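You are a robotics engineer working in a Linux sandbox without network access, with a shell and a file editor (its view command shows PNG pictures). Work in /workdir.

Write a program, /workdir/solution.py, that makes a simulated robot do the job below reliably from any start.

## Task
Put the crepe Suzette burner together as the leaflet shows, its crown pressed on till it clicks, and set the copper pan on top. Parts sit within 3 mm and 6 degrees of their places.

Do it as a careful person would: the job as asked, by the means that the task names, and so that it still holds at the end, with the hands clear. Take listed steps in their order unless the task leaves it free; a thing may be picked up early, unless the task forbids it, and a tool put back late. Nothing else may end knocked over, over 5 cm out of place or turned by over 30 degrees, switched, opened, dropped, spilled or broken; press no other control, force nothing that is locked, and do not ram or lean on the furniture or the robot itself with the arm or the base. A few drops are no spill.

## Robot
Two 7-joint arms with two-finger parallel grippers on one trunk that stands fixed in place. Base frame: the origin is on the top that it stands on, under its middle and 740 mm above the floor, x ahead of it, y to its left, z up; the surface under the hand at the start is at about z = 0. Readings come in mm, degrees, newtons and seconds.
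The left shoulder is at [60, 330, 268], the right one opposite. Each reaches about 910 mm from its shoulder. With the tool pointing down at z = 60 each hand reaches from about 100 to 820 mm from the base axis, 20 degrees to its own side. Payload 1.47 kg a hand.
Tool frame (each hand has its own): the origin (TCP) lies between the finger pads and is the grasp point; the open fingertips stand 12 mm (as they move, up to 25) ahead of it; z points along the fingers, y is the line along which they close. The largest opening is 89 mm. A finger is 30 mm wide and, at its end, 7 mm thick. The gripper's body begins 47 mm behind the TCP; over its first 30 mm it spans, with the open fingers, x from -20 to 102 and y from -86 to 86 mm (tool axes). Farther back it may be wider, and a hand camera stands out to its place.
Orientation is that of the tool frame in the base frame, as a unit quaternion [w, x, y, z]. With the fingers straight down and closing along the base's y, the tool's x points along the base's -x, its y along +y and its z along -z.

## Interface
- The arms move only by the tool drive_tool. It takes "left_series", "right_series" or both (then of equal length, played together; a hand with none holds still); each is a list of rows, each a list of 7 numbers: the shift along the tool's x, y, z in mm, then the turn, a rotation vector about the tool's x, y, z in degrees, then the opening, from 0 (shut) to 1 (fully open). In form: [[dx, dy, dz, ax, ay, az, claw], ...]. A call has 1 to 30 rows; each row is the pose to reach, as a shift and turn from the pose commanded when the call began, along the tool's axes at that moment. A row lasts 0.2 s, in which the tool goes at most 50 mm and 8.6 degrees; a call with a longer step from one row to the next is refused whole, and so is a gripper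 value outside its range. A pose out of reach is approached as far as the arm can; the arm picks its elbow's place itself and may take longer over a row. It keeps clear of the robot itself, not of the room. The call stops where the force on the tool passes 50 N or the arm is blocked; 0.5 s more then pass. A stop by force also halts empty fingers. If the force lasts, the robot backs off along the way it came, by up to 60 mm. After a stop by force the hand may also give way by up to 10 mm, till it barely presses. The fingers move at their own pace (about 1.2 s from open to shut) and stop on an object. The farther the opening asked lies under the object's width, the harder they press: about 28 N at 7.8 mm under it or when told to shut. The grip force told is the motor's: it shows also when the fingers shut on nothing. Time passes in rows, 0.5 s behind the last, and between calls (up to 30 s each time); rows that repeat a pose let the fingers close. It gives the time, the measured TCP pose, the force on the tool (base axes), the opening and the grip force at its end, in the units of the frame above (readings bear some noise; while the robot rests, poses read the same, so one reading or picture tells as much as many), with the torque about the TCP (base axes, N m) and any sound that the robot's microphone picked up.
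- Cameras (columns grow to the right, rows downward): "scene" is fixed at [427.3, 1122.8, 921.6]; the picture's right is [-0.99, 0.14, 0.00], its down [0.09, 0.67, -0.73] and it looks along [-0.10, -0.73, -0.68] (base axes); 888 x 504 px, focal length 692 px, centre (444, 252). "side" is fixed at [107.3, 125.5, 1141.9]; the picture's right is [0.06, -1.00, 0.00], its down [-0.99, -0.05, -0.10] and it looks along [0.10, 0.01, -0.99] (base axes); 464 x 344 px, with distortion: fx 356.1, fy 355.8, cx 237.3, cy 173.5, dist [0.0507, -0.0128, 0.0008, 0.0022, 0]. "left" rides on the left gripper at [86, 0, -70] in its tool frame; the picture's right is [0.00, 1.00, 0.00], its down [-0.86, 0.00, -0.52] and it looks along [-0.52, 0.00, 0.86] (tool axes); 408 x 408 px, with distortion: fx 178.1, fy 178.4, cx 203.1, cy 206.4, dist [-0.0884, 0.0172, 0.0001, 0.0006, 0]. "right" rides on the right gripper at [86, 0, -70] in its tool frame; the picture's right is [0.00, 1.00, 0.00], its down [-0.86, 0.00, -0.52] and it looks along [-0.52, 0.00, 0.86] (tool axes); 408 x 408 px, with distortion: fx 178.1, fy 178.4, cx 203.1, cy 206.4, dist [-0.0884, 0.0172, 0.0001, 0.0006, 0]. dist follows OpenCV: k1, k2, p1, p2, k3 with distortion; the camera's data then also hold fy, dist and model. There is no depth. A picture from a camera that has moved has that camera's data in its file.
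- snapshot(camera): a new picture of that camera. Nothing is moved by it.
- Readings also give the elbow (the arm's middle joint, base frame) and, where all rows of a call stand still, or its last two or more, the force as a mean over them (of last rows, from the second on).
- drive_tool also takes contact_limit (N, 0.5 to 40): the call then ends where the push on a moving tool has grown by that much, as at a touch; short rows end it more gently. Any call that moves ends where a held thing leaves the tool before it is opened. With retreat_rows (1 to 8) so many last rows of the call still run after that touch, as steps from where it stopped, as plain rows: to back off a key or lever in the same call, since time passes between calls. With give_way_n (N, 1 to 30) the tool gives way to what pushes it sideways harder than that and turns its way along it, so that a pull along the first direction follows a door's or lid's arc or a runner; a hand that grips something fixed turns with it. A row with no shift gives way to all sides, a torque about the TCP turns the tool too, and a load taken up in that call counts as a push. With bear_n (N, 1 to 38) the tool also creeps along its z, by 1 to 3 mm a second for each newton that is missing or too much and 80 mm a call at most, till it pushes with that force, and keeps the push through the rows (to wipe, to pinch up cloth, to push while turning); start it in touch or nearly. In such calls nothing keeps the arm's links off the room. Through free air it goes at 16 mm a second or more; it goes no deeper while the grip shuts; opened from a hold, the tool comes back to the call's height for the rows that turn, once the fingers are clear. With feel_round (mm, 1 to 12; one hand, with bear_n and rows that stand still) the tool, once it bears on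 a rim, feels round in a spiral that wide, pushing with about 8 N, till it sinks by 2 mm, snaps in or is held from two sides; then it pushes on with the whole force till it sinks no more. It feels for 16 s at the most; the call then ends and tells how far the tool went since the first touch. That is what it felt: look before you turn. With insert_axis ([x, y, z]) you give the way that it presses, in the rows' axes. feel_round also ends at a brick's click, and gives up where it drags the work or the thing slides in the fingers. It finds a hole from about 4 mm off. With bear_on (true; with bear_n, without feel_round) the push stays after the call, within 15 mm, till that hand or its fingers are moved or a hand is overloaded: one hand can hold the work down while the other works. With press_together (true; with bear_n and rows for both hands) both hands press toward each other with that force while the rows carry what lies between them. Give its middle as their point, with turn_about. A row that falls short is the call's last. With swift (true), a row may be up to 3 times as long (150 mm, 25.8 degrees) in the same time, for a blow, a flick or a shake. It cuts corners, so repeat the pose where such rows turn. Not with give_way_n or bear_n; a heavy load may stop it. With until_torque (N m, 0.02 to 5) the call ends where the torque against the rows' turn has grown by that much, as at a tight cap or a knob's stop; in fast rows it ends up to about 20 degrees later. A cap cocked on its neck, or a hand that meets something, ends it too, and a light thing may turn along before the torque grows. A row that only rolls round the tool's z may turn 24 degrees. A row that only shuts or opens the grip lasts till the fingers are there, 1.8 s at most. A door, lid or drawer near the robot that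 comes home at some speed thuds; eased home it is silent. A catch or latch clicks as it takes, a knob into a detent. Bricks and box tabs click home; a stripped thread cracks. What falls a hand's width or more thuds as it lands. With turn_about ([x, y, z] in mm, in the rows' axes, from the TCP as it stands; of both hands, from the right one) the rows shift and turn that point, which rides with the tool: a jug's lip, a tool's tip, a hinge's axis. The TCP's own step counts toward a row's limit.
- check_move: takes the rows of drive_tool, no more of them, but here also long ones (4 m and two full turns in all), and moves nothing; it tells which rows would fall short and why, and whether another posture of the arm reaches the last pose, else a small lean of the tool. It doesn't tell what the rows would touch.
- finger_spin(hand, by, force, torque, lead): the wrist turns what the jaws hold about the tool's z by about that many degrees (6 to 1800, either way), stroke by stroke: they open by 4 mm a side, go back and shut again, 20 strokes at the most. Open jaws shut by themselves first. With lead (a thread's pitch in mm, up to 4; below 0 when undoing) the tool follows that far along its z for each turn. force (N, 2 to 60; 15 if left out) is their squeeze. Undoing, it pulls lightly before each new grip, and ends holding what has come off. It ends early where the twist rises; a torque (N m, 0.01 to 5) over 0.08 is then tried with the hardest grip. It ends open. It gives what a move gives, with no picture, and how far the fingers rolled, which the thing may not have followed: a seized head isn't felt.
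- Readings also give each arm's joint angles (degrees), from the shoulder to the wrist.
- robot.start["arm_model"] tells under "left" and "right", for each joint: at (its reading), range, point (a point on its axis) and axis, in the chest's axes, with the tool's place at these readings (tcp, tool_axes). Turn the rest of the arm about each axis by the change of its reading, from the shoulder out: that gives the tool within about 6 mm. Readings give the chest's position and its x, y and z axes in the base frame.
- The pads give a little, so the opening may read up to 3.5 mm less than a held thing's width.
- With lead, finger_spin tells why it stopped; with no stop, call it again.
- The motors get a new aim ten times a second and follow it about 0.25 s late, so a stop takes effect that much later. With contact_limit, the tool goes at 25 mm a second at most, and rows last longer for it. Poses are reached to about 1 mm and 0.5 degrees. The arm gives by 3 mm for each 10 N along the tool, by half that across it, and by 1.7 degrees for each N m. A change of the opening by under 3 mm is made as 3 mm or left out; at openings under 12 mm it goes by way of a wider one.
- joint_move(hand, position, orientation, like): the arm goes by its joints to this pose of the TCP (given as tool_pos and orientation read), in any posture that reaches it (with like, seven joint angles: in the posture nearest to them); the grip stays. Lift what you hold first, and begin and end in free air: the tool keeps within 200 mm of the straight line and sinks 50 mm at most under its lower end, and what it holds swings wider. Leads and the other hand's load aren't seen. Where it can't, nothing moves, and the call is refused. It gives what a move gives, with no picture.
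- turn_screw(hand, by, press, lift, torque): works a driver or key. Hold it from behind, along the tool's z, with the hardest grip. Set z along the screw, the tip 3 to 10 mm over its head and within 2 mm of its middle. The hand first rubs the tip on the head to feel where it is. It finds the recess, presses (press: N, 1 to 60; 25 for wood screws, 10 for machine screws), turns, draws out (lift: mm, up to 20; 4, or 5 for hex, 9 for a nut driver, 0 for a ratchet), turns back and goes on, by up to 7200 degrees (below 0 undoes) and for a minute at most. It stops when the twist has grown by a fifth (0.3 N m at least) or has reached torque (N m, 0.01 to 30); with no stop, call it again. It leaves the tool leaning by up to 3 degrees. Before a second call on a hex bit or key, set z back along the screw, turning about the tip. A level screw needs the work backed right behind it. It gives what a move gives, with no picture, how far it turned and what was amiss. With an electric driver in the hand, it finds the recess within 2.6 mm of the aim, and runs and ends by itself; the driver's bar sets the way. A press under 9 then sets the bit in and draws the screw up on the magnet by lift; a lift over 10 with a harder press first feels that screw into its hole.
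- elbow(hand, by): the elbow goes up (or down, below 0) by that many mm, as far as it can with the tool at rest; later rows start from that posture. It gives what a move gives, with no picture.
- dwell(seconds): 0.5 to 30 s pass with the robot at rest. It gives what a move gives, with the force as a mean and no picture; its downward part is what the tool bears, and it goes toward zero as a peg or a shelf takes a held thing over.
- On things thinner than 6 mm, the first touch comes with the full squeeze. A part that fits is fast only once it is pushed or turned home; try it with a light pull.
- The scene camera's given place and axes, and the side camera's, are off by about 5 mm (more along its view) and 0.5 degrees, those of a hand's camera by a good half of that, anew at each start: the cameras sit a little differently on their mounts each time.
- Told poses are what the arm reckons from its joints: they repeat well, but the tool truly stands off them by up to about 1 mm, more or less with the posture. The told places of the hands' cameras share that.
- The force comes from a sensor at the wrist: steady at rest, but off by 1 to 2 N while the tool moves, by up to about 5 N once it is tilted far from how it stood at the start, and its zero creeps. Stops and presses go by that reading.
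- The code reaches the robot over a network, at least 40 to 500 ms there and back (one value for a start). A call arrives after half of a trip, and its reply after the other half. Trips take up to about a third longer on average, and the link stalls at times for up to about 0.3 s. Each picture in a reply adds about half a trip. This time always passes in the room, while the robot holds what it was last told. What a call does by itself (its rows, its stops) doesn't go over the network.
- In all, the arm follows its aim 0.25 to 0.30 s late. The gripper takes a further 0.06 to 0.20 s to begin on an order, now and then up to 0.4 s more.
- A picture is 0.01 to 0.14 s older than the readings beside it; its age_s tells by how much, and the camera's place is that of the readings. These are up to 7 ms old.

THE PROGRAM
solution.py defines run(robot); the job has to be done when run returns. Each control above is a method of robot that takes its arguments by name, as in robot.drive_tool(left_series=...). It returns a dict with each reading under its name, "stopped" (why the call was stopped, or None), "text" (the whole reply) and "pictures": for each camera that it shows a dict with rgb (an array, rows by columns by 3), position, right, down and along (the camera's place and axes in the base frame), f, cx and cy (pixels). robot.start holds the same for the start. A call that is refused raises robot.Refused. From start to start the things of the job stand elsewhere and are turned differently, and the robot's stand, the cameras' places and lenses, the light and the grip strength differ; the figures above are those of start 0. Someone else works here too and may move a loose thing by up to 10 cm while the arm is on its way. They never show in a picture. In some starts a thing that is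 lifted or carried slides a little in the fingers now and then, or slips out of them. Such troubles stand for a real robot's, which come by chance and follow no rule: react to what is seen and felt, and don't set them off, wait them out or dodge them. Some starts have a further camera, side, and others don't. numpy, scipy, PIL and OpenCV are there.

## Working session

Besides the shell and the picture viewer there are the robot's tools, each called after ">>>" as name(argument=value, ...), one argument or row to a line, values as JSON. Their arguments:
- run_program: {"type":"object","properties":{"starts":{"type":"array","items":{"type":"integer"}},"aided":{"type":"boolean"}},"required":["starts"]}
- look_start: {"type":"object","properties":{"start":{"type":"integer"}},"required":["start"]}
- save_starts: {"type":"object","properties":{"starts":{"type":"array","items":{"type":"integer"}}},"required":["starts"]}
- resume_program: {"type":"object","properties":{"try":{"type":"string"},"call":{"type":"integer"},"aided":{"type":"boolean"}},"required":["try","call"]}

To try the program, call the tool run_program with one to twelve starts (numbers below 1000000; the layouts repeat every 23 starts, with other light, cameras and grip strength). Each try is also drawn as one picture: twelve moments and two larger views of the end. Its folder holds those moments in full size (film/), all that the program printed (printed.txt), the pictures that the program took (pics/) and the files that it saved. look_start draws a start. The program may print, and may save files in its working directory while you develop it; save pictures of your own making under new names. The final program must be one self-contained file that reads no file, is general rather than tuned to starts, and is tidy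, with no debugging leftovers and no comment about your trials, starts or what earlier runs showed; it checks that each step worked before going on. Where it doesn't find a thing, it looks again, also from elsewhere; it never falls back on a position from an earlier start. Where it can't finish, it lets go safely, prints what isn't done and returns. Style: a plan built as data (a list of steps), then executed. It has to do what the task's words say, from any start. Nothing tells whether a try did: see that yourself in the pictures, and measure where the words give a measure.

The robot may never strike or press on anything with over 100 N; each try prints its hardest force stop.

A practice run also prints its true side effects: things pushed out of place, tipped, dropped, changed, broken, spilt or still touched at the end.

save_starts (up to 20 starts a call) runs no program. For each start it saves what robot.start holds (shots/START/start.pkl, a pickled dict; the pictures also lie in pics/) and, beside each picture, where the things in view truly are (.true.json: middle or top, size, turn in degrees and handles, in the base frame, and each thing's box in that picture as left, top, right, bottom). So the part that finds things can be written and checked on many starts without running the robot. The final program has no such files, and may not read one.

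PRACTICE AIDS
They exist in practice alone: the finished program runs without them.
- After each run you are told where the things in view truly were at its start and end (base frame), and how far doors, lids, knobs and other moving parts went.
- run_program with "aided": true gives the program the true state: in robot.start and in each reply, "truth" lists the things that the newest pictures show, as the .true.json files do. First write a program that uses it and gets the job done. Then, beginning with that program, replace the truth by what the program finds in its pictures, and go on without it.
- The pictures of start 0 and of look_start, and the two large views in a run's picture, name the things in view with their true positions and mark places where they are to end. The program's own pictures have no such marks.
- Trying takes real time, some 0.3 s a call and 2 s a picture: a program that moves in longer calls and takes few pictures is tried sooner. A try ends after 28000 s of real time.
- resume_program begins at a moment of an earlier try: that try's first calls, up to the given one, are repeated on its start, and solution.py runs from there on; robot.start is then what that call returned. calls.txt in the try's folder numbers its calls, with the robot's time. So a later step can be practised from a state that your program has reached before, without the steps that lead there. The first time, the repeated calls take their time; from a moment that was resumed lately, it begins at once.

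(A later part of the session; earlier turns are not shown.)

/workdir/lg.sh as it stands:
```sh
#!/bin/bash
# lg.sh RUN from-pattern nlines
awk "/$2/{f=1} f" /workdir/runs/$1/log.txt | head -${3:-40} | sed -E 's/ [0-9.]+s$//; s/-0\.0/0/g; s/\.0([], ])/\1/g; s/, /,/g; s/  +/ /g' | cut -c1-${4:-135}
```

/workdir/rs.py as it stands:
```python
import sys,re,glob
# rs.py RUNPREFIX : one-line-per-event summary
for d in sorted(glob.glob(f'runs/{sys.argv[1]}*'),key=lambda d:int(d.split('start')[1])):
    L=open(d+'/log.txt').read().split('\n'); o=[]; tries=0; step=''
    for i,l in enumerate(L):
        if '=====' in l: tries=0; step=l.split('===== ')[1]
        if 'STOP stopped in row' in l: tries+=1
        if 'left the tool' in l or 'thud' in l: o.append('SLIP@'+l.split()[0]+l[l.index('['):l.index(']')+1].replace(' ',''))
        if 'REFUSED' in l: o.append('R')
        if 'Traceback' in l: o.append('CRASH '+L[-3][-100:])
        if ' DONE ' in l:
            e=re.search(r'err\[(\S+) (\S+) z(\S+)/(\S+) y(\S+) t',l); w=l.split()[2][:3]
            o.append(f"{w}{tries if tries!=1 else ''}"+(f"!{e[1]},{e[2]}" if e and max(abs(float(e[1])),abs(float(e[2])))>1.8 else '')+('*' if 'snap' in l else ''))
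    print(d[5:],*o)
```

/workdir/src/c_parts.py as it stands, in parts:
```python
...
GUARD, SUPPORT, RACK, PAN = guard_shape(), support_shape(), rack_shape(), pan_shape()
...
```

>>> run_program(
  starts=[1,2,5,6,7,8,9,12],
  aided=true,
)

```text
start 1: the program ran to its end; ended at 320 s after 97 calls; force stops 0; side effects: none; picture: runs/019_start1/film.png
truly, at the start (base frame, mm): burner base middle [5.0, -162.0, 36.0], turned -77.0 degrees; fuel cup middle [136.0, 92.0, 18.0], turned 125.0 degrees; wick block middle [29.0, 226.0, 27.0], turned 169.0 degrees; flame regulator middle [316.0, -120.0, 8.0], turned -88.0 degrees; copper wind guard middle [244.0, -264.0, 42.0], turned -74.0 degrees; pan support middle [246.0, 141.0, 29.0], turned -126.0 degrees; pan support middle [283.0, 115.0, 29.0], turned -126.0 degrees; pan support middle [319.0, 88.0, 29.0], turned -126.0 degrees; copper pan middle [376.0, -622.0, 22.0], turned -128.0 degrees; burner crown middle [154.0, 212.0, 7.0], turned 148.0 degrees; leaflet middle [572.0, -154.0, 133.0], turned -90.0 degrees; can of fruit middle [607.0, -670.0, 58.0], turned -96.0 degrees; slotted block middle [281.0, 113.0, 8.0], turned -126.0 degrees
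truly, at the end (base frame, mm): burner base middle [5.0, -162.0, 36.0], turned -77.0 degrees; fuel cup middle [5.0, -162.0, 42.0], turned -151.0 degrees; wick block middle [5.0, -162.0, 55.0], turned 137.0 degrees; flame regulator middle [316.0, -120.0, 8.0], turned -88.0 degrees; copper wind guard middle [244.0, -264.0, 42.0], turned -74.0 degrees; pan support middle [246.0, 141.0, 29.0], turned -126.0 degrees; pan support middle [283.0, 115.0, 29.0], turned -126.0 degrees; pan support middle [319.0, 88.0, 29.0], turned -126.0 degrees; copper pan middle [376.0, -622.0, 22.0], turned -128.0 degrees; burner crown middle [154.0, 212.0, 7.0], turned 148.0 degrees; slotted block middle [281.0, 113.0, 8.0], turned -126.0 degrees
set the crown over the stem: there is no way through for the left arm
set the crown over the stem: there is no way through for the left arm
set the crown over the stem: there is no way through for the left arm
set the crown over the stem: there is no way through for the left arm
set the crown over the stem: there is no way through for the left arm
set the crown over the stem: there is no way through for the left arm
set the crown over the stem: there is no way through for the left arm
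Not done: set the crown over the stem; press the crown on till it clicks; lay the regulator on the crown; see where the wind guard

start 2: the program ran to its end; ended at 470 s after 253 calls; force stops 0; side effects: none; picture: runs/019_start2/film.png
truly, at the start (base frame, mm): burner base middle [425.0, 213.0, 36.0], turned -13.0 degrees; fuel cup middle [40.0, 453.0, 18.0], turned 40.0 degrees; wick block middle [261.0, 478.0, 27.0], turned -125.0 degrees; flame regulator middle [193.0, 348.0, 8.0], turned 19.0 degrees; copper wind guard middle [178.0, -4.0, 42.0], turned -109.0 degrees; pan support middle [380.0, 414.0, 29.0], turned -63.0 degrees; pan support middle [420.0, 434.0, 29.0], turned -63.0 degrees; pan support middle [460.0, 455.0, 29.0], turned -63.0 degrees; copper pan middle [494.0, -253.0, 22.0], turned -68.0 degrees; burner crown middle [429.0, 557.0, 7.0], turned -174.0 degrees; leaflet middle [643.0, 171.0, 133.0], turned -91.0 degrees
truly, at the end (base frame, mm): burner base middle [426.0, 213.0, 36.0], turned -13.0 degrees; fuel cup middle [426.0, 213.0, 42.0], turned -18.0 degrees; wick block middle [426.0, 213.0, 55.0], turned -108.0 degrees; flame regulator middle [415.0, 167.0, 72.0], turned -12.0 degrees; copper wind guard middle [426.0, 213.0, 58.0], turned -13.0 degrees; pan support middle [373.0, 197.0, 95.0], turned -163.0 degrees; pan support middle [439.0, 267.0, 95.0], turned 77.0 degrees; pan support middle [468.0, 174.0, 95.0], turned -44.0 degrees; copper pan middle [480.0, 200.0, 134.0], turned -12.0 degrees; burner crown middle [426.0, 213.0, 57.0], turned -172.0 degrees; slotted block middle [420.0, 432.0, 8.0], turned -63.0 degrees
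The burner is put together and the pan is on top.

start 5: the program ran to its end; ended at 815 s after 381 calls; force stops 0; side effects: none; picture: runs/019_start5/film.png
truly, at the start (base frame, mm): burner base middle [245.0, -195.0, 36.0], turned -90.0 degrees; fuel cup middle [32.0, -124.0, 18.0], turned 78.0 degrees; wick block middle [312.0, 257.0, 27.0], turned 145.0 degrees; flame regulator middle [353.0, -3.0, 8.0], turned 113.0 degrees; copper wind guard middle [236.0, -383.0, 42.0], turned 86.0 degrees; pan support middle [241.0, 124.0, 29.0], turned -59.0 degrees; pan support middle [279.0, 147.0, 29.0], turned -59.0 degrees; pan support middle [318.0, 170.0, 29.0], turned -59.0 degrees; copper pan middle [199.0, -640.0, 22.0], turned 148.0 degrees; burner crown middle [172.0, -28.0, 7.0], turned -176.0 degrees; leaflet middle [567.0, -326.0, 133.0], turned -100.0 degrees; slotted block middle [280.0, 145.0, 8.0], turned -59.0 degrees; can of fruit middle [657.0, -720.0, 58.0], turned -96.0 degrees; bag of sugar middle [657.0, 320.0, 69.0], turned -100.0 degrees
truly, at the end (base frame, mm): burner base middle [245.0, -195.0, 36.0], turned -90.0 degrees; fuel cup middle [246.0, -196.0, 42.0], turned 80.0 degrees; wick block middle [247.0, -196.0, 55.0], turned 156.0 degrees; flame regulator middle [200.0, -196.0, 72.0], turned -90.0 degrees; copper wind guard middle [245.0, -194.0, 58.0], turned -89.0 degrees; pan support middle [301.0, -192.0, 95.0], turned 1.0 degrees; pan support middle [299.0, 159.0, 20.0], turned -63.0 degrees; pan support middle [317.0, 173.0, 29.0], turned -61.0 degrees; copper pan middle [199.0, -640.0, 22.0], turned 148.0 degrees; burner crown middle [246.0, -196.0, 57.0], turned -177.0 degrees; leaflet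 middle [567.0, -326.0, 133.0], turned -100.0 degrees
set the fuel cup in the base's ring: there is no way through for the left arm
put the wick block in the cup: the wick block is not where it was
set pan support 2 in its notch: it does not show how the pan support lies in the fingers
set pan support 2 in its notch: the pan support is not where it was
set pan support 2 in its notch: the pan support is not where it was
set pan support 2 in its notch: the pan support is not where it was
set pan support 2 in its notch: the pan support is not where it was
set pan support 2 in its notch: the pan support is not where it was
set pan support 2 in its notch: the pan support is not where it was
Not done: set pan support 2 in its notch; set pan support 3 in its notch; set the pan on top; take the hands away

start 6: the program ran to its end; ended at 326 s after 167 calls; force stops 0; side effects: none; picture: runs/019_start6/film.png
truly, at the start (base frame, mm): burner base middle [401.0, -54.0, 36.0], turned 85.0 degrees; fuel cup middle [110.0, 71.0, 18.0], turned -102.0 degrees; wick block middle [229.0, 90.0, 27.0], turned 136.0 degrees; flame regulator middle [356.0, 148.0, 8.0], turned 102.0 degrees; copper wind guard middle [510.0, 167.0, 42.0], turned 88.0 degrees; pan support middle [28.0, 155.0, 29.0], turned -35.0 degrees; pan support middle [54.0, 192.0, 29.0], turned -35.0 degrees; pan support middle [80.0, 229.0, 29.0], turned -35.0 degrees; copper pan middle [714.0, 11.0, 22.0], turned -101.0 degrees; burner crown middle [36.0, -209.0, 7.0], turned -106.0 degrees; leaflet middle [394.0, 359.0, 133.0], turned 4.0 degrees; slotted block middle [55.0, 191.0, 8.0], turned -35.0 degrees
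truly, at the end (base frame, mm): burner base middle [409.0, -106.0, 36.0], turned 85.0 degrees; fuel cup middle [410.0, -105.0, 42.0], turned -152.0 degrees; wick block middle [410.0, -105.0, 55.0], turned 119.0 degrees; flame regulator middle [356.0, 148.0, 8.0], turned 102.0 degrees; copper wind guard middle [510.0, 167.0, 42.0], turned 88.0 degrees; pan support middle [28.0, 155.0, 29.0], turned -35.0 degrees; pan support middle [54.0, 192.0, 29.0], turned -35.0 degrees; pan support middle [80.0, 229.0, 29.0], turned -35.0 degrees; copper pan middle [714.0, 11.0, 22.0], turned -101.0 degrees; burner crown middle [410.0, -105.0, 57.0], turned -96.0 degrees; leaflet middle [394.0, 359.0, 133.0], turned 4.0 degrees
set the fuel cup in the base's ring: the burner base is not where it was
lay the regulator on the crown: the flame regulator is not where it was
lay the regulator on the crown: the flame regulator is not where it was
lay the regulator on the crown: the flame regulator is not where it was
lay the regulator on the crown: the flame regulator is not where it was
lay the regulator on the crown: the flame regulator is not where it was
lay the regulator on the crown: the flame regulator is not where it was
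lay the regulator on the crown: the flame regulator is not where it was
Not done: lay the regulator on the crown; see where the wind guard has its window; set the wind guard over them; see which way the

start 7: the program ran to its end; ended at 390 s after 191 calls; force stops 0; side effects: none; picture: runs/019_start7/film.png
truly, at the start (base frame, mm): burner base middle [379.0, 211.0, 36.0], turned -24.0 degrees; fuel cup middle [199.0, 616.0, 18.0], turned 147.0 degrees; wick block middle [376.0, 633.0, 27.0], turned -50.0 degrees; flame regulator middle [92.0, 467.0, 8.0], turned -151.0 degrees; copper wind guard middle [540.0, 6.0, 42.0], turned 174.0 degrees; pan support middle [316.0, 548.0, 29.0], turned -114.0 degrees; pan support middle [357.0, 530.0, 29.0], turned -114.0 degrees; pan support middle [398.0, 512.0, 29.0], turned -114.0 degrees; copper pan middle [435.0, -229.0, 22.0], turned 22.0 degrees; burner crown middle [521.0, 587.0, 7.0], turned -161.0 degrees; leaflet middle [639.0, 312.0, 133.0], turned -87.0 degrees; slotted block middle [356.0, 528.0, 8.0], turned -114.0 degrees
truly, at the end (base frame, mm): burner base middle [379.0, 211.0, 36.0], turned -24.0 degrees; fuel cup middle [380.0, 211.0, 42.0], turned 93.0 degrees; wick block middle [380.0, 211.0, 55.0], turned -74.0 degrees; flame regulator middle [361.0, 168.0, 72.0], turned -23.0 degrees; copper wind guard middle [380.0, 210.0, 58.0], turned -24.0 degrees; pan support middle [495.0, 221.0, 4.0], turned -120.0 degrees; pan support middle [357.0, 530.0, 29.0], turned -114.0 degrees; pan support middle [398.0, 512.0, 29.0], turned -114.0 degrees; copper pan middle [435.0, -229.0, 22.0], turned 22.0 degrees; burner crown middle [380.0, 211.0, 57.0], turned 66.0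 degrees; leaflet middle [639.0, 312.0, 133.0], turned -87.0 degrees; slotted block middle [356.0, 528.0, 8.0], turned -114.0 degrees
see where the wind guard has its window: the wind guard is not where it was
set pan support 1 in its notch: the pan support is not where it was
~~~^^^^^^^^^^^^^^
    raise ValueError("axes exceeds dimensionality of input")
ValueError: axes exceeds dimensionality of input

start 8: the program ran to its end; ended at 568 s after 323 calls; force stops 0; side effects: none; picture: runs/019_start8/film.png
truly, at the start (base frame, mm): burner base middle [205.0, -108.0, 36.0], turned 35.0 degrees; fuel cup middle [0.0, 189.0, 18.0], turned 12.0 degrees; wick block middle [391.0, 310.0, 27.0], turned 110.0 degrees; flame regulator middle [429.0, -143.0, 8.0], turned -2.0 degrees; copper wind guard middle [210.0, -325.0, 42.0], turned 100.0 degrees; pan support middle [313.0, 172.0, 29.0], turned -118.0 degrees; pan support middle [353.0, 151.0, 29.0], turned -118.0 degrees; pan support middle [393.0, 130.0, 29.0], turned -118.0 degrees; copper pan middle [195.0, -559.0, 22.0], turned -163.0 degrees; burner crown middle [175.0, 109.0, 7.0], turned -131.0 degrees; leaflet middle [608.0, -210.0, 133.0], turned -91.0 degrees; slotted block middle [352.0, 149.0, 8.0], turned -118.0 degrees; can of fruit middle [657.0, -670.0, 58.0], turned -96.0 degrees
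truly, at the end (base frame, mm): burner base middle [205.0, -108.0, 36.0], turned 35.0 degrees; fuel cup middle [205.0, -109.0, 42.0], turned 77.0 degrees; wick block middle [205.0, -110.0, 55.0], turned 40.0 degrees; flame regulator middle [233.0, -148.0, 72.0], turned 35.0 degrees; copper wind guard middle [206.0, -109.0, 58.0], turned 37.0 degrees; pan support middle [183.0, -161.0, 95.0], turned -114.0 degrees; pan support middle [172.0, -64.0, 95.0], turned 127.0 degrees; pan support middle [261.0, -102.0, 95.0], turned 7.0 degrees; copper pan middle [250.0, -76.0, 134.0], turned 36.0 degrees; burner crown middle [205.0, -109.0, 57.0], turned -125.0 degrees
set the wind guard over them: there is no way through for the left arm
The burner is put together and the pan is on top.

start 9: the program ran to its end; ended at 306 s after 166 calls; force stops 0; side effects: suzette guard is still touched; picture: runs/019_start9/film.png
truly, at the start (base frame, mm): burner base middle [403.0, -289.0, 36.0], turned 8.0 degrees; fuel cup middle [203.0, 265.0, 18.0], turned 114.0 degrees; wick block middle [163.0, 84.0, 27.0], turned 23.0 degrees; flame regulator middle [340.0, 5.0, 8.0], turned -87.0 degrees; copper wind guard middle [85.0, -178.0, 42.0], turned -167.0 degrees; pan support middle [290.0, 178.0, 29.0], turned -84.0 degrees; pan support middle [335.0, 183.0, 29.0], turned -84.0 degrees; pan support middle [380.0, 188.0, 29.0], turned -84.0 degrees; copper pan middle [204.0, -546.0, 22.0], turned -154.0 degrees; burner crown middle [28.0, 208.0, 7.0], turned -130.0 degrees; leaflet middle [623.0, -94.0, 133.0], turned -91.0 degrees; slotted block middle [335.0, 181.0, 8.0], turned -84.0 degrees; can of fruit middle [657.0, -620.0, 58.0], turned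 -96.0 degrees
truly, at the end (base frame, mm): burner base middle [403.0, -289.0, 36.0], turned 8.0 degrees; fuel cup middle [403.0, -289.0, 42.0], turned 153.0 degrees; wick block middle [404.0, -289.0, 55.0], turned -37.0 degrees; flame regulator middle [410.0, -335.0, 72.0], turned 8.0 degrees; copper wind guard middle [83.0, -176.0, 153.0], turned -168.0 degrees; pan support middle [290.0, 178.0, 29.0], turned -84.0 degrees; pan support middle [335.0, 183.0, 29.0], turned -84.0 degrees; pan support middle [380.0, 188.0, 29.0], turned -84.0 degrees; copper pan middle [204.0, -546.0, 22.0], turned -154.0 degrees; burner crown middle [403.0, -289.0, 57.0], turned 163.0 degrees; slotted block middle [335.0, 181.0, 8.0], turned -84.0 degrees
set the wind guard over them: there is no way through for the left arm
set the wind guard over them: there is no way through for the left arm
set the wind guard over them: there is no way through for the left arm
set the wind guard over them: there is no way through for the left arm
set the wind guard over them: there is no way through for the left arm
set the wind guard over them: there is no way through for the left arm
set the wind guard over them: there is no way through for the left arm
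Not done: set the wind guard over them; see which way the pan supports face; set pan support 1 in its notch; set pan support 2 in

start 12: the program ran to its end; ended at 539 s after 307 calls; force stops 0; side effects: suzette pan is still touched; picture: runs/019_start12/film.png
truly, at the start (base frame, mm): burner base middle [240.0, 191.0, 36.0], turned 100.0 degrees; fuel cup middle [381.0, 251.0, 18.0], turned -173.0 degrees; wick block middle [208.0, 554.0, 27.0], turned -78.0 degrees; flame regulator middle [236.0, 412.0, 8.0], turned -19.0 degrees; copper wind guard middle [422.0, 93.0, 42.0], turned -82.0 degrees; pan support middle [412.0, 528.0, 29.0], turned -123.0 degrees; pan support middle [450.0, 504.0, 29.0], turned -123.0 degrees; pan support middle [488.0, 480.0, 29.0], turned -123.0 degrees; copper pan middle [333.0, -249.0, 22.0], turned 16.0 degrees; burner crown middle [364.0, 717.0, 7.0], turned 114.0 degrees; leaflet middle [656.0, 246.0, 133.0], turned -93.0 degrees
truly, at the end (base frame, mm): burner base middle [240.0, 191.0, 36.0], turned 100.0 degrees; fuel cup middle [241.0, 191.0, 42.0], turned -165.0 degrees; wick block middle [241.0, 191.0, 55.0], turned -157.0 degrees; flame regulator middle [287.0, 200.0, 72.0], turned 100.0 degrees; copper wind guard middle [240.0, 191.0, 58.0], turned 101.0 degrees; pan support middle [185.0, 181.0, 95.0], turned -170.0 degrees; pan support middle [259.0, 244.0, 95.0], turned 70.0 degrees; pan support middle [276.0, 148.0, 95.0], turned -50.0 degrees; copper pan middle [291.0, -534.0, 269.0], turned -46.0 degrees; burner crown middle [241.0, 191.0, 57.0], turned 36.0 degrees; slotted block middle [449.0, 502.0, 8.0], turned -123.0 degrees
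set the pan on top: it does not show how the copper pan lies in the fingers
set the pan on top: it does not show how the copper pan lies in the fingers
set the pan on top: it does not show how the copper pan lies in the fingers
set the pan on top: it does not show how the copper pan lies in the fingers
set the pan on top: it does not show how the copper pan lies in the fingers
set the pan on top: it does not show how the copper pan lies in the fingers
set the pan on top: it does not show how the copper pan lies in the fingers
Not done: set the pan on top; take the hands away
```

```bash
cd /workdir
python rs.py 019; echo; ./lg.sh 019_start7 '===== set pan support 1' 40 130 | grep -v "plain\|fit " ; echo; ./lg.sh 019_start5 '===== set pan support 2' 60 140 | grep -v "plain" | head -42
```

```text
019_start1 cup blo
019_start2 cup blo cro* R R reg gua sup sup sup pan
019_start5 cup3 SLIP@196[312.5,257.0,166.8] blo2 cro reg gua sup
019_start6 cup blo cro*

360 ===== set pan support 1 in its notch
360 --- choice left cost 2.02 grasp 0 tilt 0.0
364 drive l [389.9,526.4,140.2] F [0,-2,1] gap 22 
366 joint l [308.3,525.7,161.7] F [0,-1,0] gap 22 q [-38,-26,-1,153,0,52,29] dq 0.64 
371 drive l [306.9,526.1,96.8] F [1,-1,0] gap 22 
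374 drive l [305.7,525.8,50.9] F [0,-2,0] gap 22 
376 drive l [305.7,525.9,51] F [0,-2,0] gap 7.6 
376 held z 2.28 off [0.3,0.1,0.1,-0.1,0.3,-0.2]
380 drive l [305.6,525.9,160.9] F [1,-1,-1] gap 7.6 
380 held z 112.25 off [0.3,0.1,0.1,-0.1,0.3,-0.1]
383 joint l [399.3,377.1,172.5] F [0,-2,0] gap 0 q [-14,-21,6,147,2,54,-62] dq 46.97 STOP stopped (left hand): the held thing left
383 PRINT set pan support 1 in its notch: the pan support is not where it was
385 joint l [375.3,390.3,240.8] F [1,-1,0] gap 0 q [-11,-30,0,143,0,67,-51] dq 0.33 
389 joint l [403,312.3,240] F [0,-1,0] gap 0 q [-10,-22,3,137,16,70,67] dq 0.29 
389 Traceback (most recent call last):
 File "solution.py",line 1865,in run
 try: _run(_R(robot))
 ~~~~^^^^^^^^^^^
 File "solution.py",line 1775,in run
 if not carry_out(step,cell):
 ~~~~~~~~~^^^^^^^^^^^^
 File "solution.py",line 1835,in carry_out
 log('=====',step.title); r=_co(step,cell)
 ~~~^^^^^^^^^^^
 File "solution.py",line 1762,in carry_out
 cell.find_again(astray)
 ~~~~~~~~~~~~~~~^^^^^^^^
 File "solution.py",line 1339,in find_again
 self.search(thing)

479 ===== set pan support 2 in its notch
479 --- choice right cost 3.98 grasp 3 tilt 30.0
483 drive r [326.5,-192.5,212.5] F [0,0,0] gap 23.2 
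486 joint r [288.6,131,166.5] F [-1,-1,0] gap 23.2 q [75,28,-2,91,-21,83,-41] dq 1.14 
486 fit block v[91] s0.76 e551 d[0.2,-0.3,0.3,0.1,0,0.2] err[-1.1 0.6 z0.3/0 y0.5 t0.1/0]
491 drive r [288.6,129.2,100.9] F [-1,0,0] gap 23.2 
491 fit support v[92] s0.69 e72 d[0.4,-0.1,-0.1,0,0,0.3] err[-0.6 -0.2 z3.8/4 y0.4 t0.1/0]
491 fit support v[91,92] s0.78 e156 d[0,0,-0.1,0,0,-0.1] err[-0.6 -0.2 z3.7/4 y0.3 t0.1/0]
495 drive r [289.3,128.5,55.9] F [-1,-1,0] gap 23.2 
497 drive r [289.3,128.7,56.1] F [-1,0,1] gap 7.7 
497 fit support v[93] s0.37 e29 d[0,0.2,0,0.1,0,-0.1] err[-0.9 -0.3 z3.2/4 y0.2 t0.3/0]
497 fit support v[93] s0.50 e37 d[0.4,0.2,1.1,0.2,-0.6,-0.2] err[-0.7 -0.7 z4.4/4 y0.1 t0.8/0]
497 fit support v[93] s0.49 e36 d[2.8,0,1.6,-0.1,-1.4,-0.1] err[0.4 -2.9 z4.8/4 y0.2 t1.6/0]
497 held z 3.23 off [0.5,-0.2,0.3,-0.2,0.3,0.3]
501 drive r [289.4,128.3,165.8] F [-1,-1,-1] gap 7.7 
501 fit support v[94] s0.43 e66 d[0,0,0,0,0,0.1] err[-0.4 0.1 z113.0/114 y0.3 t0.3/0]
501 fit support v[94] s0.66 e75 d[1.2,-0.3,1.1,-0.4,-0.1,0.1] err[-0.1 -1 z114.2/114 y0.4 t0.2/0]
501 fit support v[94] s0.66 e77 d[1.1,-0.1,1.2,0,-0.1,0.1] err[0.1 -0.9 z114.2/114 y0.3 t0.3/0]
501 held z 114.16 off [-1,-0.1,-0.2,0,0.2,0.1]
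504 joint r [208,-260.6,183.6] F [0,-1,-1] gap 7.7 q [37,-36,3,156,-9,88,-20] dq 0.46 
504 fit support v[95] s0.62 e74 d[0,-0.1,0,0,0,-0.1] err[-2.4 -0.9 z132.0/132 y-0.2 t0.2/0]
504 fit support v[95] s0.62 e73 d[-0.1,0,0.1,0,-0.1,0] err[-2.3 -0.9 z132.1/132 y-0.1 t0.3/0]
504 fit support v[95] s0.61 e73 d[0,-0.1,0,0,-0.3,0] err[-2.4 -0.9 z132.0/132 y-0.1 t0.4/0]
504 held z 132 off [-1,-0.2,-0.2,0,0.2,0.1]
504 fit base v[95] s0.52 e666 d[-0.4,0.2,1.1,0,0.1,-1.2] err[-1.2 0.8 z1.1/0 y0.4 t0.1/0]
507 drive r [207.4,-259.8,159] F [0,-1,-1] gap 7.7 
507 fit support v[96] s0.61 e72 d[0,-0.1,0,-0.1,0,0] err[-1.8 -1.1 z107.5/107 y-0.2 t0.5/1]
507 fit support v[96] s0.59 e73 d[0,-0.2,0.1,-0.1,-0.2,-0.1] err[-1.8 -1.1 z107.6/107 y-0.3 t0.3/1]
507 fit support v[96] s0.59 e73 d[0,-0.2,0.1,-0.2,-0.2,0] err[-1.8 -1.1 z107.6/107 y-0.2 t0.3/1]
507 held z 107.55 off [-1,-0.3,-0.2,0.2,0.2,0]
507 fit base v[96] s0.41 e677 d[0.6,0.7,0.3,0,0,-0.3] err[-0.5 0.2 z0.3/0 y0.1 t0.0/0]
512 drive r [207.2,-261.2,121.8] F [-1,-2,1] gap 7.7 STOP stopped in row 15 (right hand): the force on the tool change 
512 fit support v[97] s0.31 e43 d[0,-0.1,0,0.1,0,0.3] err[-2.2 -1 z70.5/70 y0.5 t0.3/0]
512 fit support v[97] s0.41 e43 d[-1,0,0.3,0,-0.4,-0.1] err[-1.6 -0.2 z70.8/70 y0.2 t0.7/0]
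512 fit support v[97] s0.41 e41 d[-2.5,0.2,0.6,0.2,-0.1,0] err[-0.6 1 z71.1/70 y0.3 t0.4/0]
516 drive r [208.2,-261,184] F [0,-1,-1] gap 7.7 
517 joint l [275.4,454.1,342.8] F [0,0,0] gap 34.7 q [-29,-45,0,135,0,90,0] dq 0.8 
520 joint r [287.8,132,166] F [-1,0,-1] gap 7.7 q [76,28,-2,91,-21,83,-41] dq 0.69 
520 fit support v[98] s0.32 e72 d[0,0,0,0.1,0,0] err[-0.4 -1.2 z114.2/111 y0.3 t0.4/3]
520 fit support v[98] s0.73 e73 d[1.7,0.3,-1.5,0.3,-3.1,0.1] err[0.7 -2.6 z112.7/111 y0.5 t3.3/3]
520 fit support v[98] s0.75 e71 d[1.7,0.1,-1.5,0.1,-3,0.1] err[0.5 -2.6 z112.7/111 y0.4 t3.2/3]
520 held z 112.68 off [0.4,-0.2,-0.2,-0.2,-2.9,0.1]Traceback (most recent call last):
  File "/workdir/rs.py", line 6, in <module>
    if '=====' in l: tries=0; step=l.split('===== ')[1]
                                   ~~~~~~~~~~~~~~~~~^^^
IndexError: list index out of range
```

```bash
cd /workdir && ./lg.sh 019_start12 '===== set the pan' 34 140 | grep -v plain; echo; ./lg.sh 019_start6 '===== lay the reg' 60 140 | grep "fit\|cand\|PRINT\|choice" | head -12; grep "cand regulator" runs/019_start6/log.txt | head -2
```

```text
449 ===== set the pan on top
449 --- choice right cost 5.39 grasp 30 tilt 39.8
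455 joint l [202,533.5,342.8] F [0,0,0] gap 19.9 q [-53,-45,-1,135,-1,90,1] dq 1.6 
456 drive r [203,-533.7,342.7] F [0,0,0] gap 12 
459 joint r [288.2,-353.9,137.7] F [0,0,1] gap 12 q [-37,-21,2,156,31,75,-57] dq 1.91 
459 fit pan v[105] s0.80 e470 d[-1.4,-0.7,-0.3,0,-0.1,1] err[-1.1 0.8 z-0.3/0 y0.2 t0.1/0]
464 drive r [291.6,-376.8,53.2] F [0,0,1] gap 12 
464 fit pan v[106] s0.73 e376 d[-0.5,0.7,0.1,0,0,-0.2] err[-1.8 1.4 z0.1/0 y0 t0.0/0]
464 fit pan v[105,106] s0.75 e847 d[0.4,-0.9,0.3,-0.1,-0.1,0.1] err[-1.2 0.6 z0.3/0 y0.1 t0.1/0]
467 drive r [288.7,-355.2,28.6] F [0,0,1] gap 12 
468 drive r [288.9,-355,29.2] F [-1,2,4] gap 3.1 
468 fit pan v[107] s0.41 e351 d[-0.7,-0.3,0.1,0.3,-0.5,0.5] err[-0.1 2.1 z0.9/0 y-1.3 t0.6/1]
468 fit pan v[107] s0.67 e346 d[-3,1.1,-0.4,0.3,-0.2,0.9] err[-2.7 2.9 z0.4/0 y-1 t0.4/1]
468 fit pan v[107] s0.67 e342 d[-3.1,1.1,-0.3,0.2,-0.3,0.5] err[-2.8 2.8 z0.5/0 y-1.4 t0.4/1]
468 held z 0.37 off [-1.5,0.7,1.6,0.6,-0.4,-0.5]
472 drive r [288.9,-355.2,138.5] F [-1,1,-3] gap 4.8 
472 fit pan v[108] s0.26 e338 d[0.8,-0.6,-0.9,-0.3,0.7,-0.8] err[-1.6 3.3 z109.3/94 y-1.8 t0.5/4]
472 fit pan v[108] s0.29 e343 d[-1.5,0.9,-3.8,-0.9,3,1.4] err[-4.3 4.1 z106.3/94 y0.3 t2.8/4]
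472 fit pan v[108] s0.35 e345 d[0.6,2.3,-5.4,-1,2,0.3] err[-2.7 6 z104.8/94 y-0.8 t1.9/4]
474 joint r [289.6,-354.3,139.6] F [0,0,-3] gap 5.2 q [-75,-27,39,155,41,84,-67] dq 4.74 
474 fit pan v[109] s0.33 e340 d[1.5,-1.5,-3.6,-2,1.7,-1.5] err[-0.3 1.5 z106.0/90 y-2.1 t2.9/5]
474 fit pan v[109] s0.30 e346 d[-1.3,1.7,-5,-1.1,2.7,0.6] err[-3.7 3.9 z104.7/90 y0 t3.1/5]
474 fit pan v[109] s0.34 e359 d[0.4,5.6,-9.2,-1,1.6,0.6] err[-3.2 8.1 z100.5/90 y0 t2.1/5]
474 PRINT set the pan on top: it does not show how the copper pan lies in the fingers
477 joint r [444.3,-126.7,263.5] F [-1,0,-4] gap 5.7 q [-16,11,28,105,30,92,-51] dq 0.59 
479 joint r [333.3,193,206.6] F [0,1,-5] gap 6.1 q [40,49,20,54,17,100,-34] dq 2.07 
479 fit pan v[110] s0.17 e330 d[0.8,-0.5,-1.2,-0.7,0.7,-0.7] err[-2.8 0 z175.5/149 y-1.5 t0.9/8]
479 fit pan v[110] s0.28 e336 d[2.2,0.7,-3.2,-0.6,1.2,0.6] err[-4.2 1.2 z173.5/149 y-0.2 t1.2/8]
479 fit pan v[110] s0.23 e339 d[5.3,6.9,-10,-0.8,-2.2,-1.7] err[-10.8 3.1 z166.8/149 y-2.4 t2.6/8]
482 joint r [440.6,-125.2,272.1] F [0,1,-3] gap 6.1 q [-18,10,29,104,30,93,-51] dq 2.1 

204 --- choice left cost 10.87 grasp 43 tilt 15.0
213 fit base v[48] s0.77 e733 d[3.2,1,-6.6,0,-0.1,0.3] err[-1.6 3.1 z-6.6/0 y0.1 t0.1/0]
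217 fit base v[49] s0.83 e902 d[-4,2.5,-5.2,-0.1,0,-0.5] err[-3.8 -3.9 z-5.2/0 y-0.7 t0.1/0]
224 fit base v[50] s0.78 e855 d[-0.1,-5.1,-5.2,0.2,0.2,-0.5] err[4.2 -0.7 z-5.2/0 y-0.7 t0.2/0]
226 fit base v[51] s0.81 e726 d[2.4,-1.8,-6.8,0.2,0.1,-0.1] err[1.1 2.1 z-6.8/0 y-0.3 t0.2/0]
231 fit base v[52] s0.78 e970 d[0.6,3.4,-6.3,0,0.2,-0.4] err[-4.3 0.7 z-6.3/0 y-0.6 t0.2/0]
237 fit regulator v[53] s0.04 e309 d[-6.1,1.6,-0.1,0,0,1.7] err[483.9 52.5 z-0.1/0 y-91.2 t0.0/0]
237 PRINT lay the regulator on the crown: the flame regulator is not where it was
244 cand regulator l0.53 [676.77,172.35] err[367.2 34.2 z0.0/0 y-30 t0.0/0]
244 fit regulator v[54,55] s0.09 e304 d[-2.3,2.5,-0.1,0,0,-7.6] err[365.8 37.3 z-0.1/0 y-37.6 t0.1/0]
244 --- choice left cost 9.32 grasp 49 tilt 0.0
249 fit regulator v[56] s0.11 e193 d[7.6,-7.7,-0.3,0,0,0.8] err[369.3 27.1 z-0.3/0 y-36.8 t0.0/0]
26   cand regulator l0.60 [792.5, 185.0] err[483.0 46.9 z0.0/0.0 y-93.0 t0.0/0]
244   cand regulator l0.53 [676.77, 172.35] err[367.2 34.2 z0.0/0.0 y-30.0 t0.0/0]
```

```bash
cd /workdir && wc -l src/*.py && cat src/a_geom.py src/b_arm.py
```

```text
   89 src/a_geom.py
  212 src/b_arm.py
  306 src/c_parts.py
  317 src/d_vision.py
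   51 src/e_reach.py
  123 src/f_hand.py
  280 src/g_cell.py
  139 src/h_hold.py
  264 src/i_plan.py
 1781 total
from contextlib import suppress
from dataclasses import dataclass, replace
from functools import cached_property
from itertools import cycle, product
from typing import Callable

import cv2
import numpy as np
from scipy.fft import fft2, ifft2, next_fast_len
from scipy.optimize import least_squares
from scipy.sparse.csgraph import dijkstra
from scipy.spatial.transform import Rotation

# ----------------------------------------------------------------------------
# Geometry. Lengths are in mm, angles in degrees, poses are 4 x 4 matrices.
# ----------------------------------------------------------------------------

X, Y, Z = 0, 1, 2


def spin(axis, degrees):
    """Rotation matrices about one coordinate axis."""
    angle = np.radians(np.asarray(degrees, float))
    i, j = ((1, 2), (2, 0), (0, 1))[axis]
    matrix = np.zeros(angle.shape + (3, 3))
    matrix[..., axis, axis] = 1
    matrix[..., i, i] = matrix[..., j, j] = np.cos(angle)
    matrix[..., j, i] = np.sin(angle)
    matrix[..., i, j] = -np.sin(angle)
    return matrix


def frame(position=(0, 0, 0), rotation=np.eye(3)):
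    pose = np.zeros(np.shape(position)[:-1] + (4, 4))
    pose[..., :3, :3], pose[..., :3, 3], pose[..., 3, 3] = rotation, position, 1
    return pose


def shift(x=0.0, y=0.0, z=0.0):
    return frame((x, y, z))


def turn(axis, degrees):
    return frame(rotation=spin(axis, degrees))


def upright(x, y, z=0.0, yaw=0.0):
    return frame((x, y, z), spin(Z, yaw))


def inverse(pose):
    return frame(-pose[:3, :3].T @ pose[:3, 3], pose[:3, :3].T)


def carry(pose, points):
    return np.asarray(points, float) @ pose[:3, :3].T + pose[:3, 3]


def from_twist(twist):
    """The pose for a shift and a rotation vector."""
    return frame(twist[..., :3], Rotation.from_rotvec(twist[..., 3:], degrees=True).as_matrix())


def to_twist(pose):
    return np.r_[pose[:3, 3], Rotation.from_matrix(pose[:3, :3]).as_rotvec(degrees=True)]


def wrap(degrees, period=360):
    return (np.asarray(degrees) + period / 2) % period - period / 2


def heading(vector):
    return float(np.degrees(np.arctan2(vector[1], vector[0])))


def yaw_of(pose):
    return heading(pose[:3, X])


def lean_of(pose):
    return float(np.degrees(np.arccos(np.clip(pose[Z, Z], -1, 1))))


def length(vectors):
    return np.linalg.norm(vectors, axis=-1)


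def between(values, low, high):
    return (values > low) & (values < high)


@dataclass
class Block:
    """A box with rounded upright edges that stands on its pose; a cylinder is all rounding."""

    pose: np.ndarray
    height: float
    radius: float = 0.0
    half_x: float = 0.0
    half_y: float = 0.0
    bore: float = 0.0
    trust: float = 1.0       # gaps count so many times over where the block's place is known closely
    least: float = -np.inf   # no gap counts as less, for a place that is only better avoided

    def placed(self, pose, trust=1.0):
        return replace(self, pose=pose @ self.pose, trust=trust)

    def distance(self, points):
        x, y, z = np.moveaxis((points - self.pose[:3, 3]) @ self.pose[:3, :3], -1, 0)
        beside = corner_distance(abs(x) - self.half_x, abs(y) - self.half_y) - self.radius
        if self.bore:
            beside = np.maximum(beside, self.bore - np.hypot(x, y))
        return corner_distance(beside, np.maximum(-z, z - self.height))

    def balls(self):
        """Balls (x, y, z, radius) that roughly fill a block that is no wider than long."""
        radius = self.radius + self.half_y
        inset = min(radius / 2, self.height / 2)
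        return placed_balls(self.pose, np.array([
            (x, 0, z, radius) for x in np.arange(-self.half_x, self.half_x + 1, 22.0)
            for z in np.arange(inset, self.height - inset + 1, 20.0)]))


def placed_balls(pose, balls):
    return np.c_[carry(pose, balls[:, :3]), balls[:, 3]]


def corner_distance(a, b):
    """Signed distance from the quadrant in which both a and b are negative."""
    return np.hypot(np.maximum(a, 0), np.maximum(b, 0)) + np.minimum(np.maximum(a, b), 0)


# ----------------------------------------------------------------------------
# The arms: kinematics, bulk and paths through free air
# ----------------------------------------------------------------------------

UPPER_ARM = np.array([52.5, 0, 293.0])
FOREARM = np.array([-77.5, 0, 342.5])
WRIST_TO_TCP = np.array([-76.0, 0, 247.0])
FINGERS_DOWN = frame(rotation=np.diag([-1.0, 1, -1]))
CAMERA = shift(86, 0, -70) @ turn(Y, -31.15) @ turn(Z, 90)
FULL_GAP = 89.0
JOINT_WEIGHT = np.array([1, 1, 0.7, 0.8, 0.5, 0.5, 0.2])
PATH_MARGIN = 25.0      # kept from everything on the way
OWN_MARGIN = 5.0        # added where an arm comes near itself
FINGERTIP_GRACE = 18.0  # fingertips may come this much nearer to the table

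# Balls (link, x, y, z, radius) that cover the left arm; the right one is its mirror image.
LINK_BALLS = np.array([
    (1, 0, -60, 0, 60), (1, 0, -52, 70, 60), (1, 0, -15, 130, 58), (1, 0, 0, 190, 55),
    (2, 25, 0, 245, 55), (2, 52, 0, 293, 58),
    (3, 0, 72, 0, 60), (3, -62, 70, 45, 62), (3, -77, 30, 110, 60), (3, -77, 0, 170, 52),
    (4, 0, 20, -120, 50), (4, 0, 55, -60, 46), (4, 0, 55, 0, 50),
    (5, 0, 0, 0, 50), (5, -76, 0, -5, 52), (5, -76, 0, 40, 48), (5, -76, 0, 85, 48)])
UPPER_BALLS, LOWER_BALLS = slice(0, 4), slice(10, None)

# The pole that stands between the arms.
POLE = [Block(shift(), 50, radius=52), Block(shift(), 110, radius=25),
        Block(shift(-20, 0, 83), 28, radius=20, half_x=77, half_y=13),
        Block(shift(0, 0, 105) @ turn(Y, -15.3), 760, radius=24),
        Block(shift(-60, 0, 780), 200, radius=60, half_x=130)]


def finger_reach(gap):
    """How far the fingertips stand ahead of the TCP at this opening."""
    return np.sqrt(55**2 - (gap / 2 - 8.9) ** 2) - 30


def gripper_balls(gap):
    """Balls (x, y, z, radius) in the tool frame that cover the gripper and its camera."""
    y, z = gap / 2, finger_reach(gap)
    finger = [(x, y + 4, z - back, 5) for x in (-10, 0, 10) for back in (5, 15, 25)]
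    finger += [(x, y + 10, z - 36, 10) for x in (-6, 6)]
    linkage = [(0, y + 18, z - 48, 16), (0, y + 25, z - 61, 19), (0, y / 2 + 32, -72, 22)]
    side = np.array(finger + linkage + [(0, 33, -68, 29), (0, 24, -100, 37), (0, 48, -155, 15)])
    middle = [(0, 0, -68, 29), (0, 0, -135, 45), (-40, 0, -90, 22), (-40, 0, -112, 22),
              (98, 0, -82, 22), (72, 0, -100, 13), (50, 0, -116, 13)]
    return np.vstack([side, side * (1, -1, 1, 1), middle])


class Arm:
    """The geometry of one arm. Joint angles come singly or as rows."""

    def __init__(self, name, start):
        model = start["arm_model"][name]
        self.shoulder = np.add(start["chest position"], model["point"][0])
        self.side = np.sign(self.shoulder[Y])
        self.sense = np.where(np.arange(7) % 2, 1, model["axis"][0][Z])
        self.low, self.high = np.array(model["range"]).T
        foot = shift(*self.shoulder[:2])
        self.column = [Block(foot, 20, radius=64), Block(foot, 325, radius=52),
                       Block(foot @ shift(-60), 90, radius=10, half_x=30, half_y=25)]
        self.shoulder_room = Block(foot @ shift(z=205), 200, radius=120)

    def links(self, joints):
        """The place and the axes of each link; the last one is the tool."""
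        angles = np.asarray(joints, float) * self.sense
        place = np.broadcast_to(self.shoulder, angles.shape[:-1] + (3,))
        axes, links = np.eye(3), []
        for index, offset in enumerate((None, None, None, UPPER_ARM, FOREARM, None, WRIST_TO_TCP)):
            if offset is not None:
                place = place + axes @ offset
            axes = axes @ spin(Y if index % 2 else Z, angles[..., index] + 180 * (index == 6))
            links.append((place, axes))
        return links

    def tool(self, joints):
        return frame(*self.links(joints)[-1])

    def balls(self, joints, tool_balls):
        """Centres and radii of the balls that cover the arm and what rides on its tool."""
        links = self.links(joints)
        groups = [LINK_BALLS[LINK_BALLS[:, 0] == index, 1:4] * (1, self.side, 1) for index in range(6)]
        centres = [place[..., None, :] + group @ np.swapaxes(axes, -1, -2)
                   for (place, axes), group in zip(links, groups + [tool_balls[:, :3]])]
        return np.concatenate(centres, -2), np.r_[LINK_BALLS[:, 4], tool_balls[:, 3]]

    def clearance(self, joints, tool_balls, room):
        """The least gap between the arm and the table, the room's blocks or itself."""
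        centres, radii = self.balls(joints, tool_balls)
        gaps = centres[..., Z] - radii + np.where(radii <= 10, FINGERTIP_GRACE, 0)
        for block in room:
            gaps = np.minimum(gaps, np.maximum((block.distance(centres) - radii) * block.trust, block.least))
        lower = centres[..., LOWER_BALLS, :]
        own = length(lower[..., None, :] - centres[..., None, UPPER_BALLS, :]) - radii[UPPER_BALLS]
        own = np.min([own.min(-1)] + [block.distance(lower) for block in self.column], 0)
        gaps[..., LOWER_BALLS] = np.minimum(gaps[..., LOWER_BALLS], own - radii[LOWER_BALLS] - OWN_MARGIN)
        return gaps.min(-1)

    def postures(self, pose):
        """Joint angles that put the tool there, sampled along the elbow's free swing."""
        axes = pose[:3, :3] * (-1, -1, 1)
        away = axes.T @ (pose[:3, 3] - self.shoulder)
        j7 = wrap(heading((-away[X], away[Y])) + np.arange(-180, 180, 3.0))
        wrist_axes = axes @ spin(Z, -j7)
        span = pose[:3, 3] - wrist_axes @ WRIST_TO_TCP - self.shoulder
        upper, fore = length(UPPER_ARM), length(FOREARM)
        with np.errstate(invalid="ignore"):
            j4 = np.degrees(np.arccos((length(span) ** 2 - upper**2 - fore**2) / (2 * upper * fore))
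                            + np.arctan2(*UPPER_ARM[::2]) - np.arctan2(*FOREARM[::2]))
            by_elbow = spin(Y, -j4) @ UPPER_ARM + FOREARM
            by_wrist = np.einsum("nji,nj->ni", wrist_axes, span)
            roll = np.degrees(np.arcsin(-by_wrist[:, Y] / by_elbow[:, X]))
        found = []
        for j5 in (roll, wrap(180 - roll)):
            j6 = wrap(np.degrees(np.arctan2(by_elbow[:, X] * np.cos(np.radians(j5)), by_elbow[:, Z])
                                 - np.arctan2(by_wrist[:, X], by_wrist[:, Z])))
            ball = wrist_axes @ spin(Y, -j6) @ spin(Z, -j5) @ spin(Y, -j4)
            for way in (1, -1):
                j1 = np.degrees(np.arctan2(way * ball[:, 1, 2], way * ball[:, 0, 2]))
                j2 = np.degrees(way * np.arccos(np.clip(ball[:, 2, 2], -1, 1)))
                j3 = np.degrees(np.arctan2(way * ball[:, 2, 1], -way * ball[:, 2, 0]))
                found.append(np.stack([j1, j2, j3, j4, j5, j6, j7], 1))
        joints = np.concatenate(found) * self.sense
        return joints[between(joints, self.low + 4, self.high - 4).all(1)]

    def strain(self, joints):
        """How awkward postures are: twisted, stretched out or near the joints' ends."""
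        spare = np.minimum(joints - self.low, self.high - joints)
        return ((joints[..., 2] / 45) ** 2 + (joints[..., 4] / 70) ** 2 + (joints[..., 6] / 200) ** 2
                + ((np.maximum(22 - spare, 0) / 10) ** 2).sum(-1)
                + (np.maximum(55 - joints[..., 3], 0) / 15) ** 2)

    def nearest(self, pose, joints):
        """The posture for this pose that lies closest to the given one, if there is any."""
        found = self.postures(pose)
        return found[length((found - joints) * JOINT_WEIGHT).argmin()] if len(found) else None

    def path(self, start, goal, tool_balls, room):
        """Postures to pass through from start to goal in free air, or None."""
        ends = np.array([start, goal])
        at_ends = self.clearance(ends, tool_balls, room)

        def free(joints):
            from_ends = length((joints[:, None] - ends) * JOINT_WEIGHT)
            needed = np.minimum((at_ends - 3 + from_ends).min(1), PATH_MARGIN)
            return self.clearance(joints, tool_balls, room) > needed

        raised = [ends.T @ (1 - share, share) + (0, -back, 0, -out, 0, back + out, 0)
                  for share in (0, 0.5, 1) for back in (0, 10, 22, 40) for out in (-15, 0, 12, 28)]
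        chance = np.random.default_rng(0)
        scattered = chance.choice(raised, 120) + chance.normal(0, 22, (120, 7))
        nodes = np.clip(np.vstack([raised, scattered]), self.low + 8, self.high - 8)
        nodes = np.vstack([ends, nodes[free(nodes)]])
        costs = length((nodes[:, None] - nodes) * JOINT_WEIGHT) + 10
        checked = set()
        while len(checked) < 1500:
            before = dijkstra(costs, indices=1, return_predecessors=True)[1]
            route = [0]
            while route[-1] > 1 or len(route) == 1:
                route.append(before[route[-1]])
            if route[-1] < 0:
                break
            fresh = [leg for leg in zip(route, route[1:]) if leg not in checked]
            if not fresh:
                return list(nodes[route[1:]])
            a, b = fresh[0]
            checked |= {(a, b), (b, a)}
            if not free(np.linspace(nodes[a], nodes[b], int(costs[a, b] / 1.5))).all():
                costs[a, b] = costs[b, a] = 0
        return None
```

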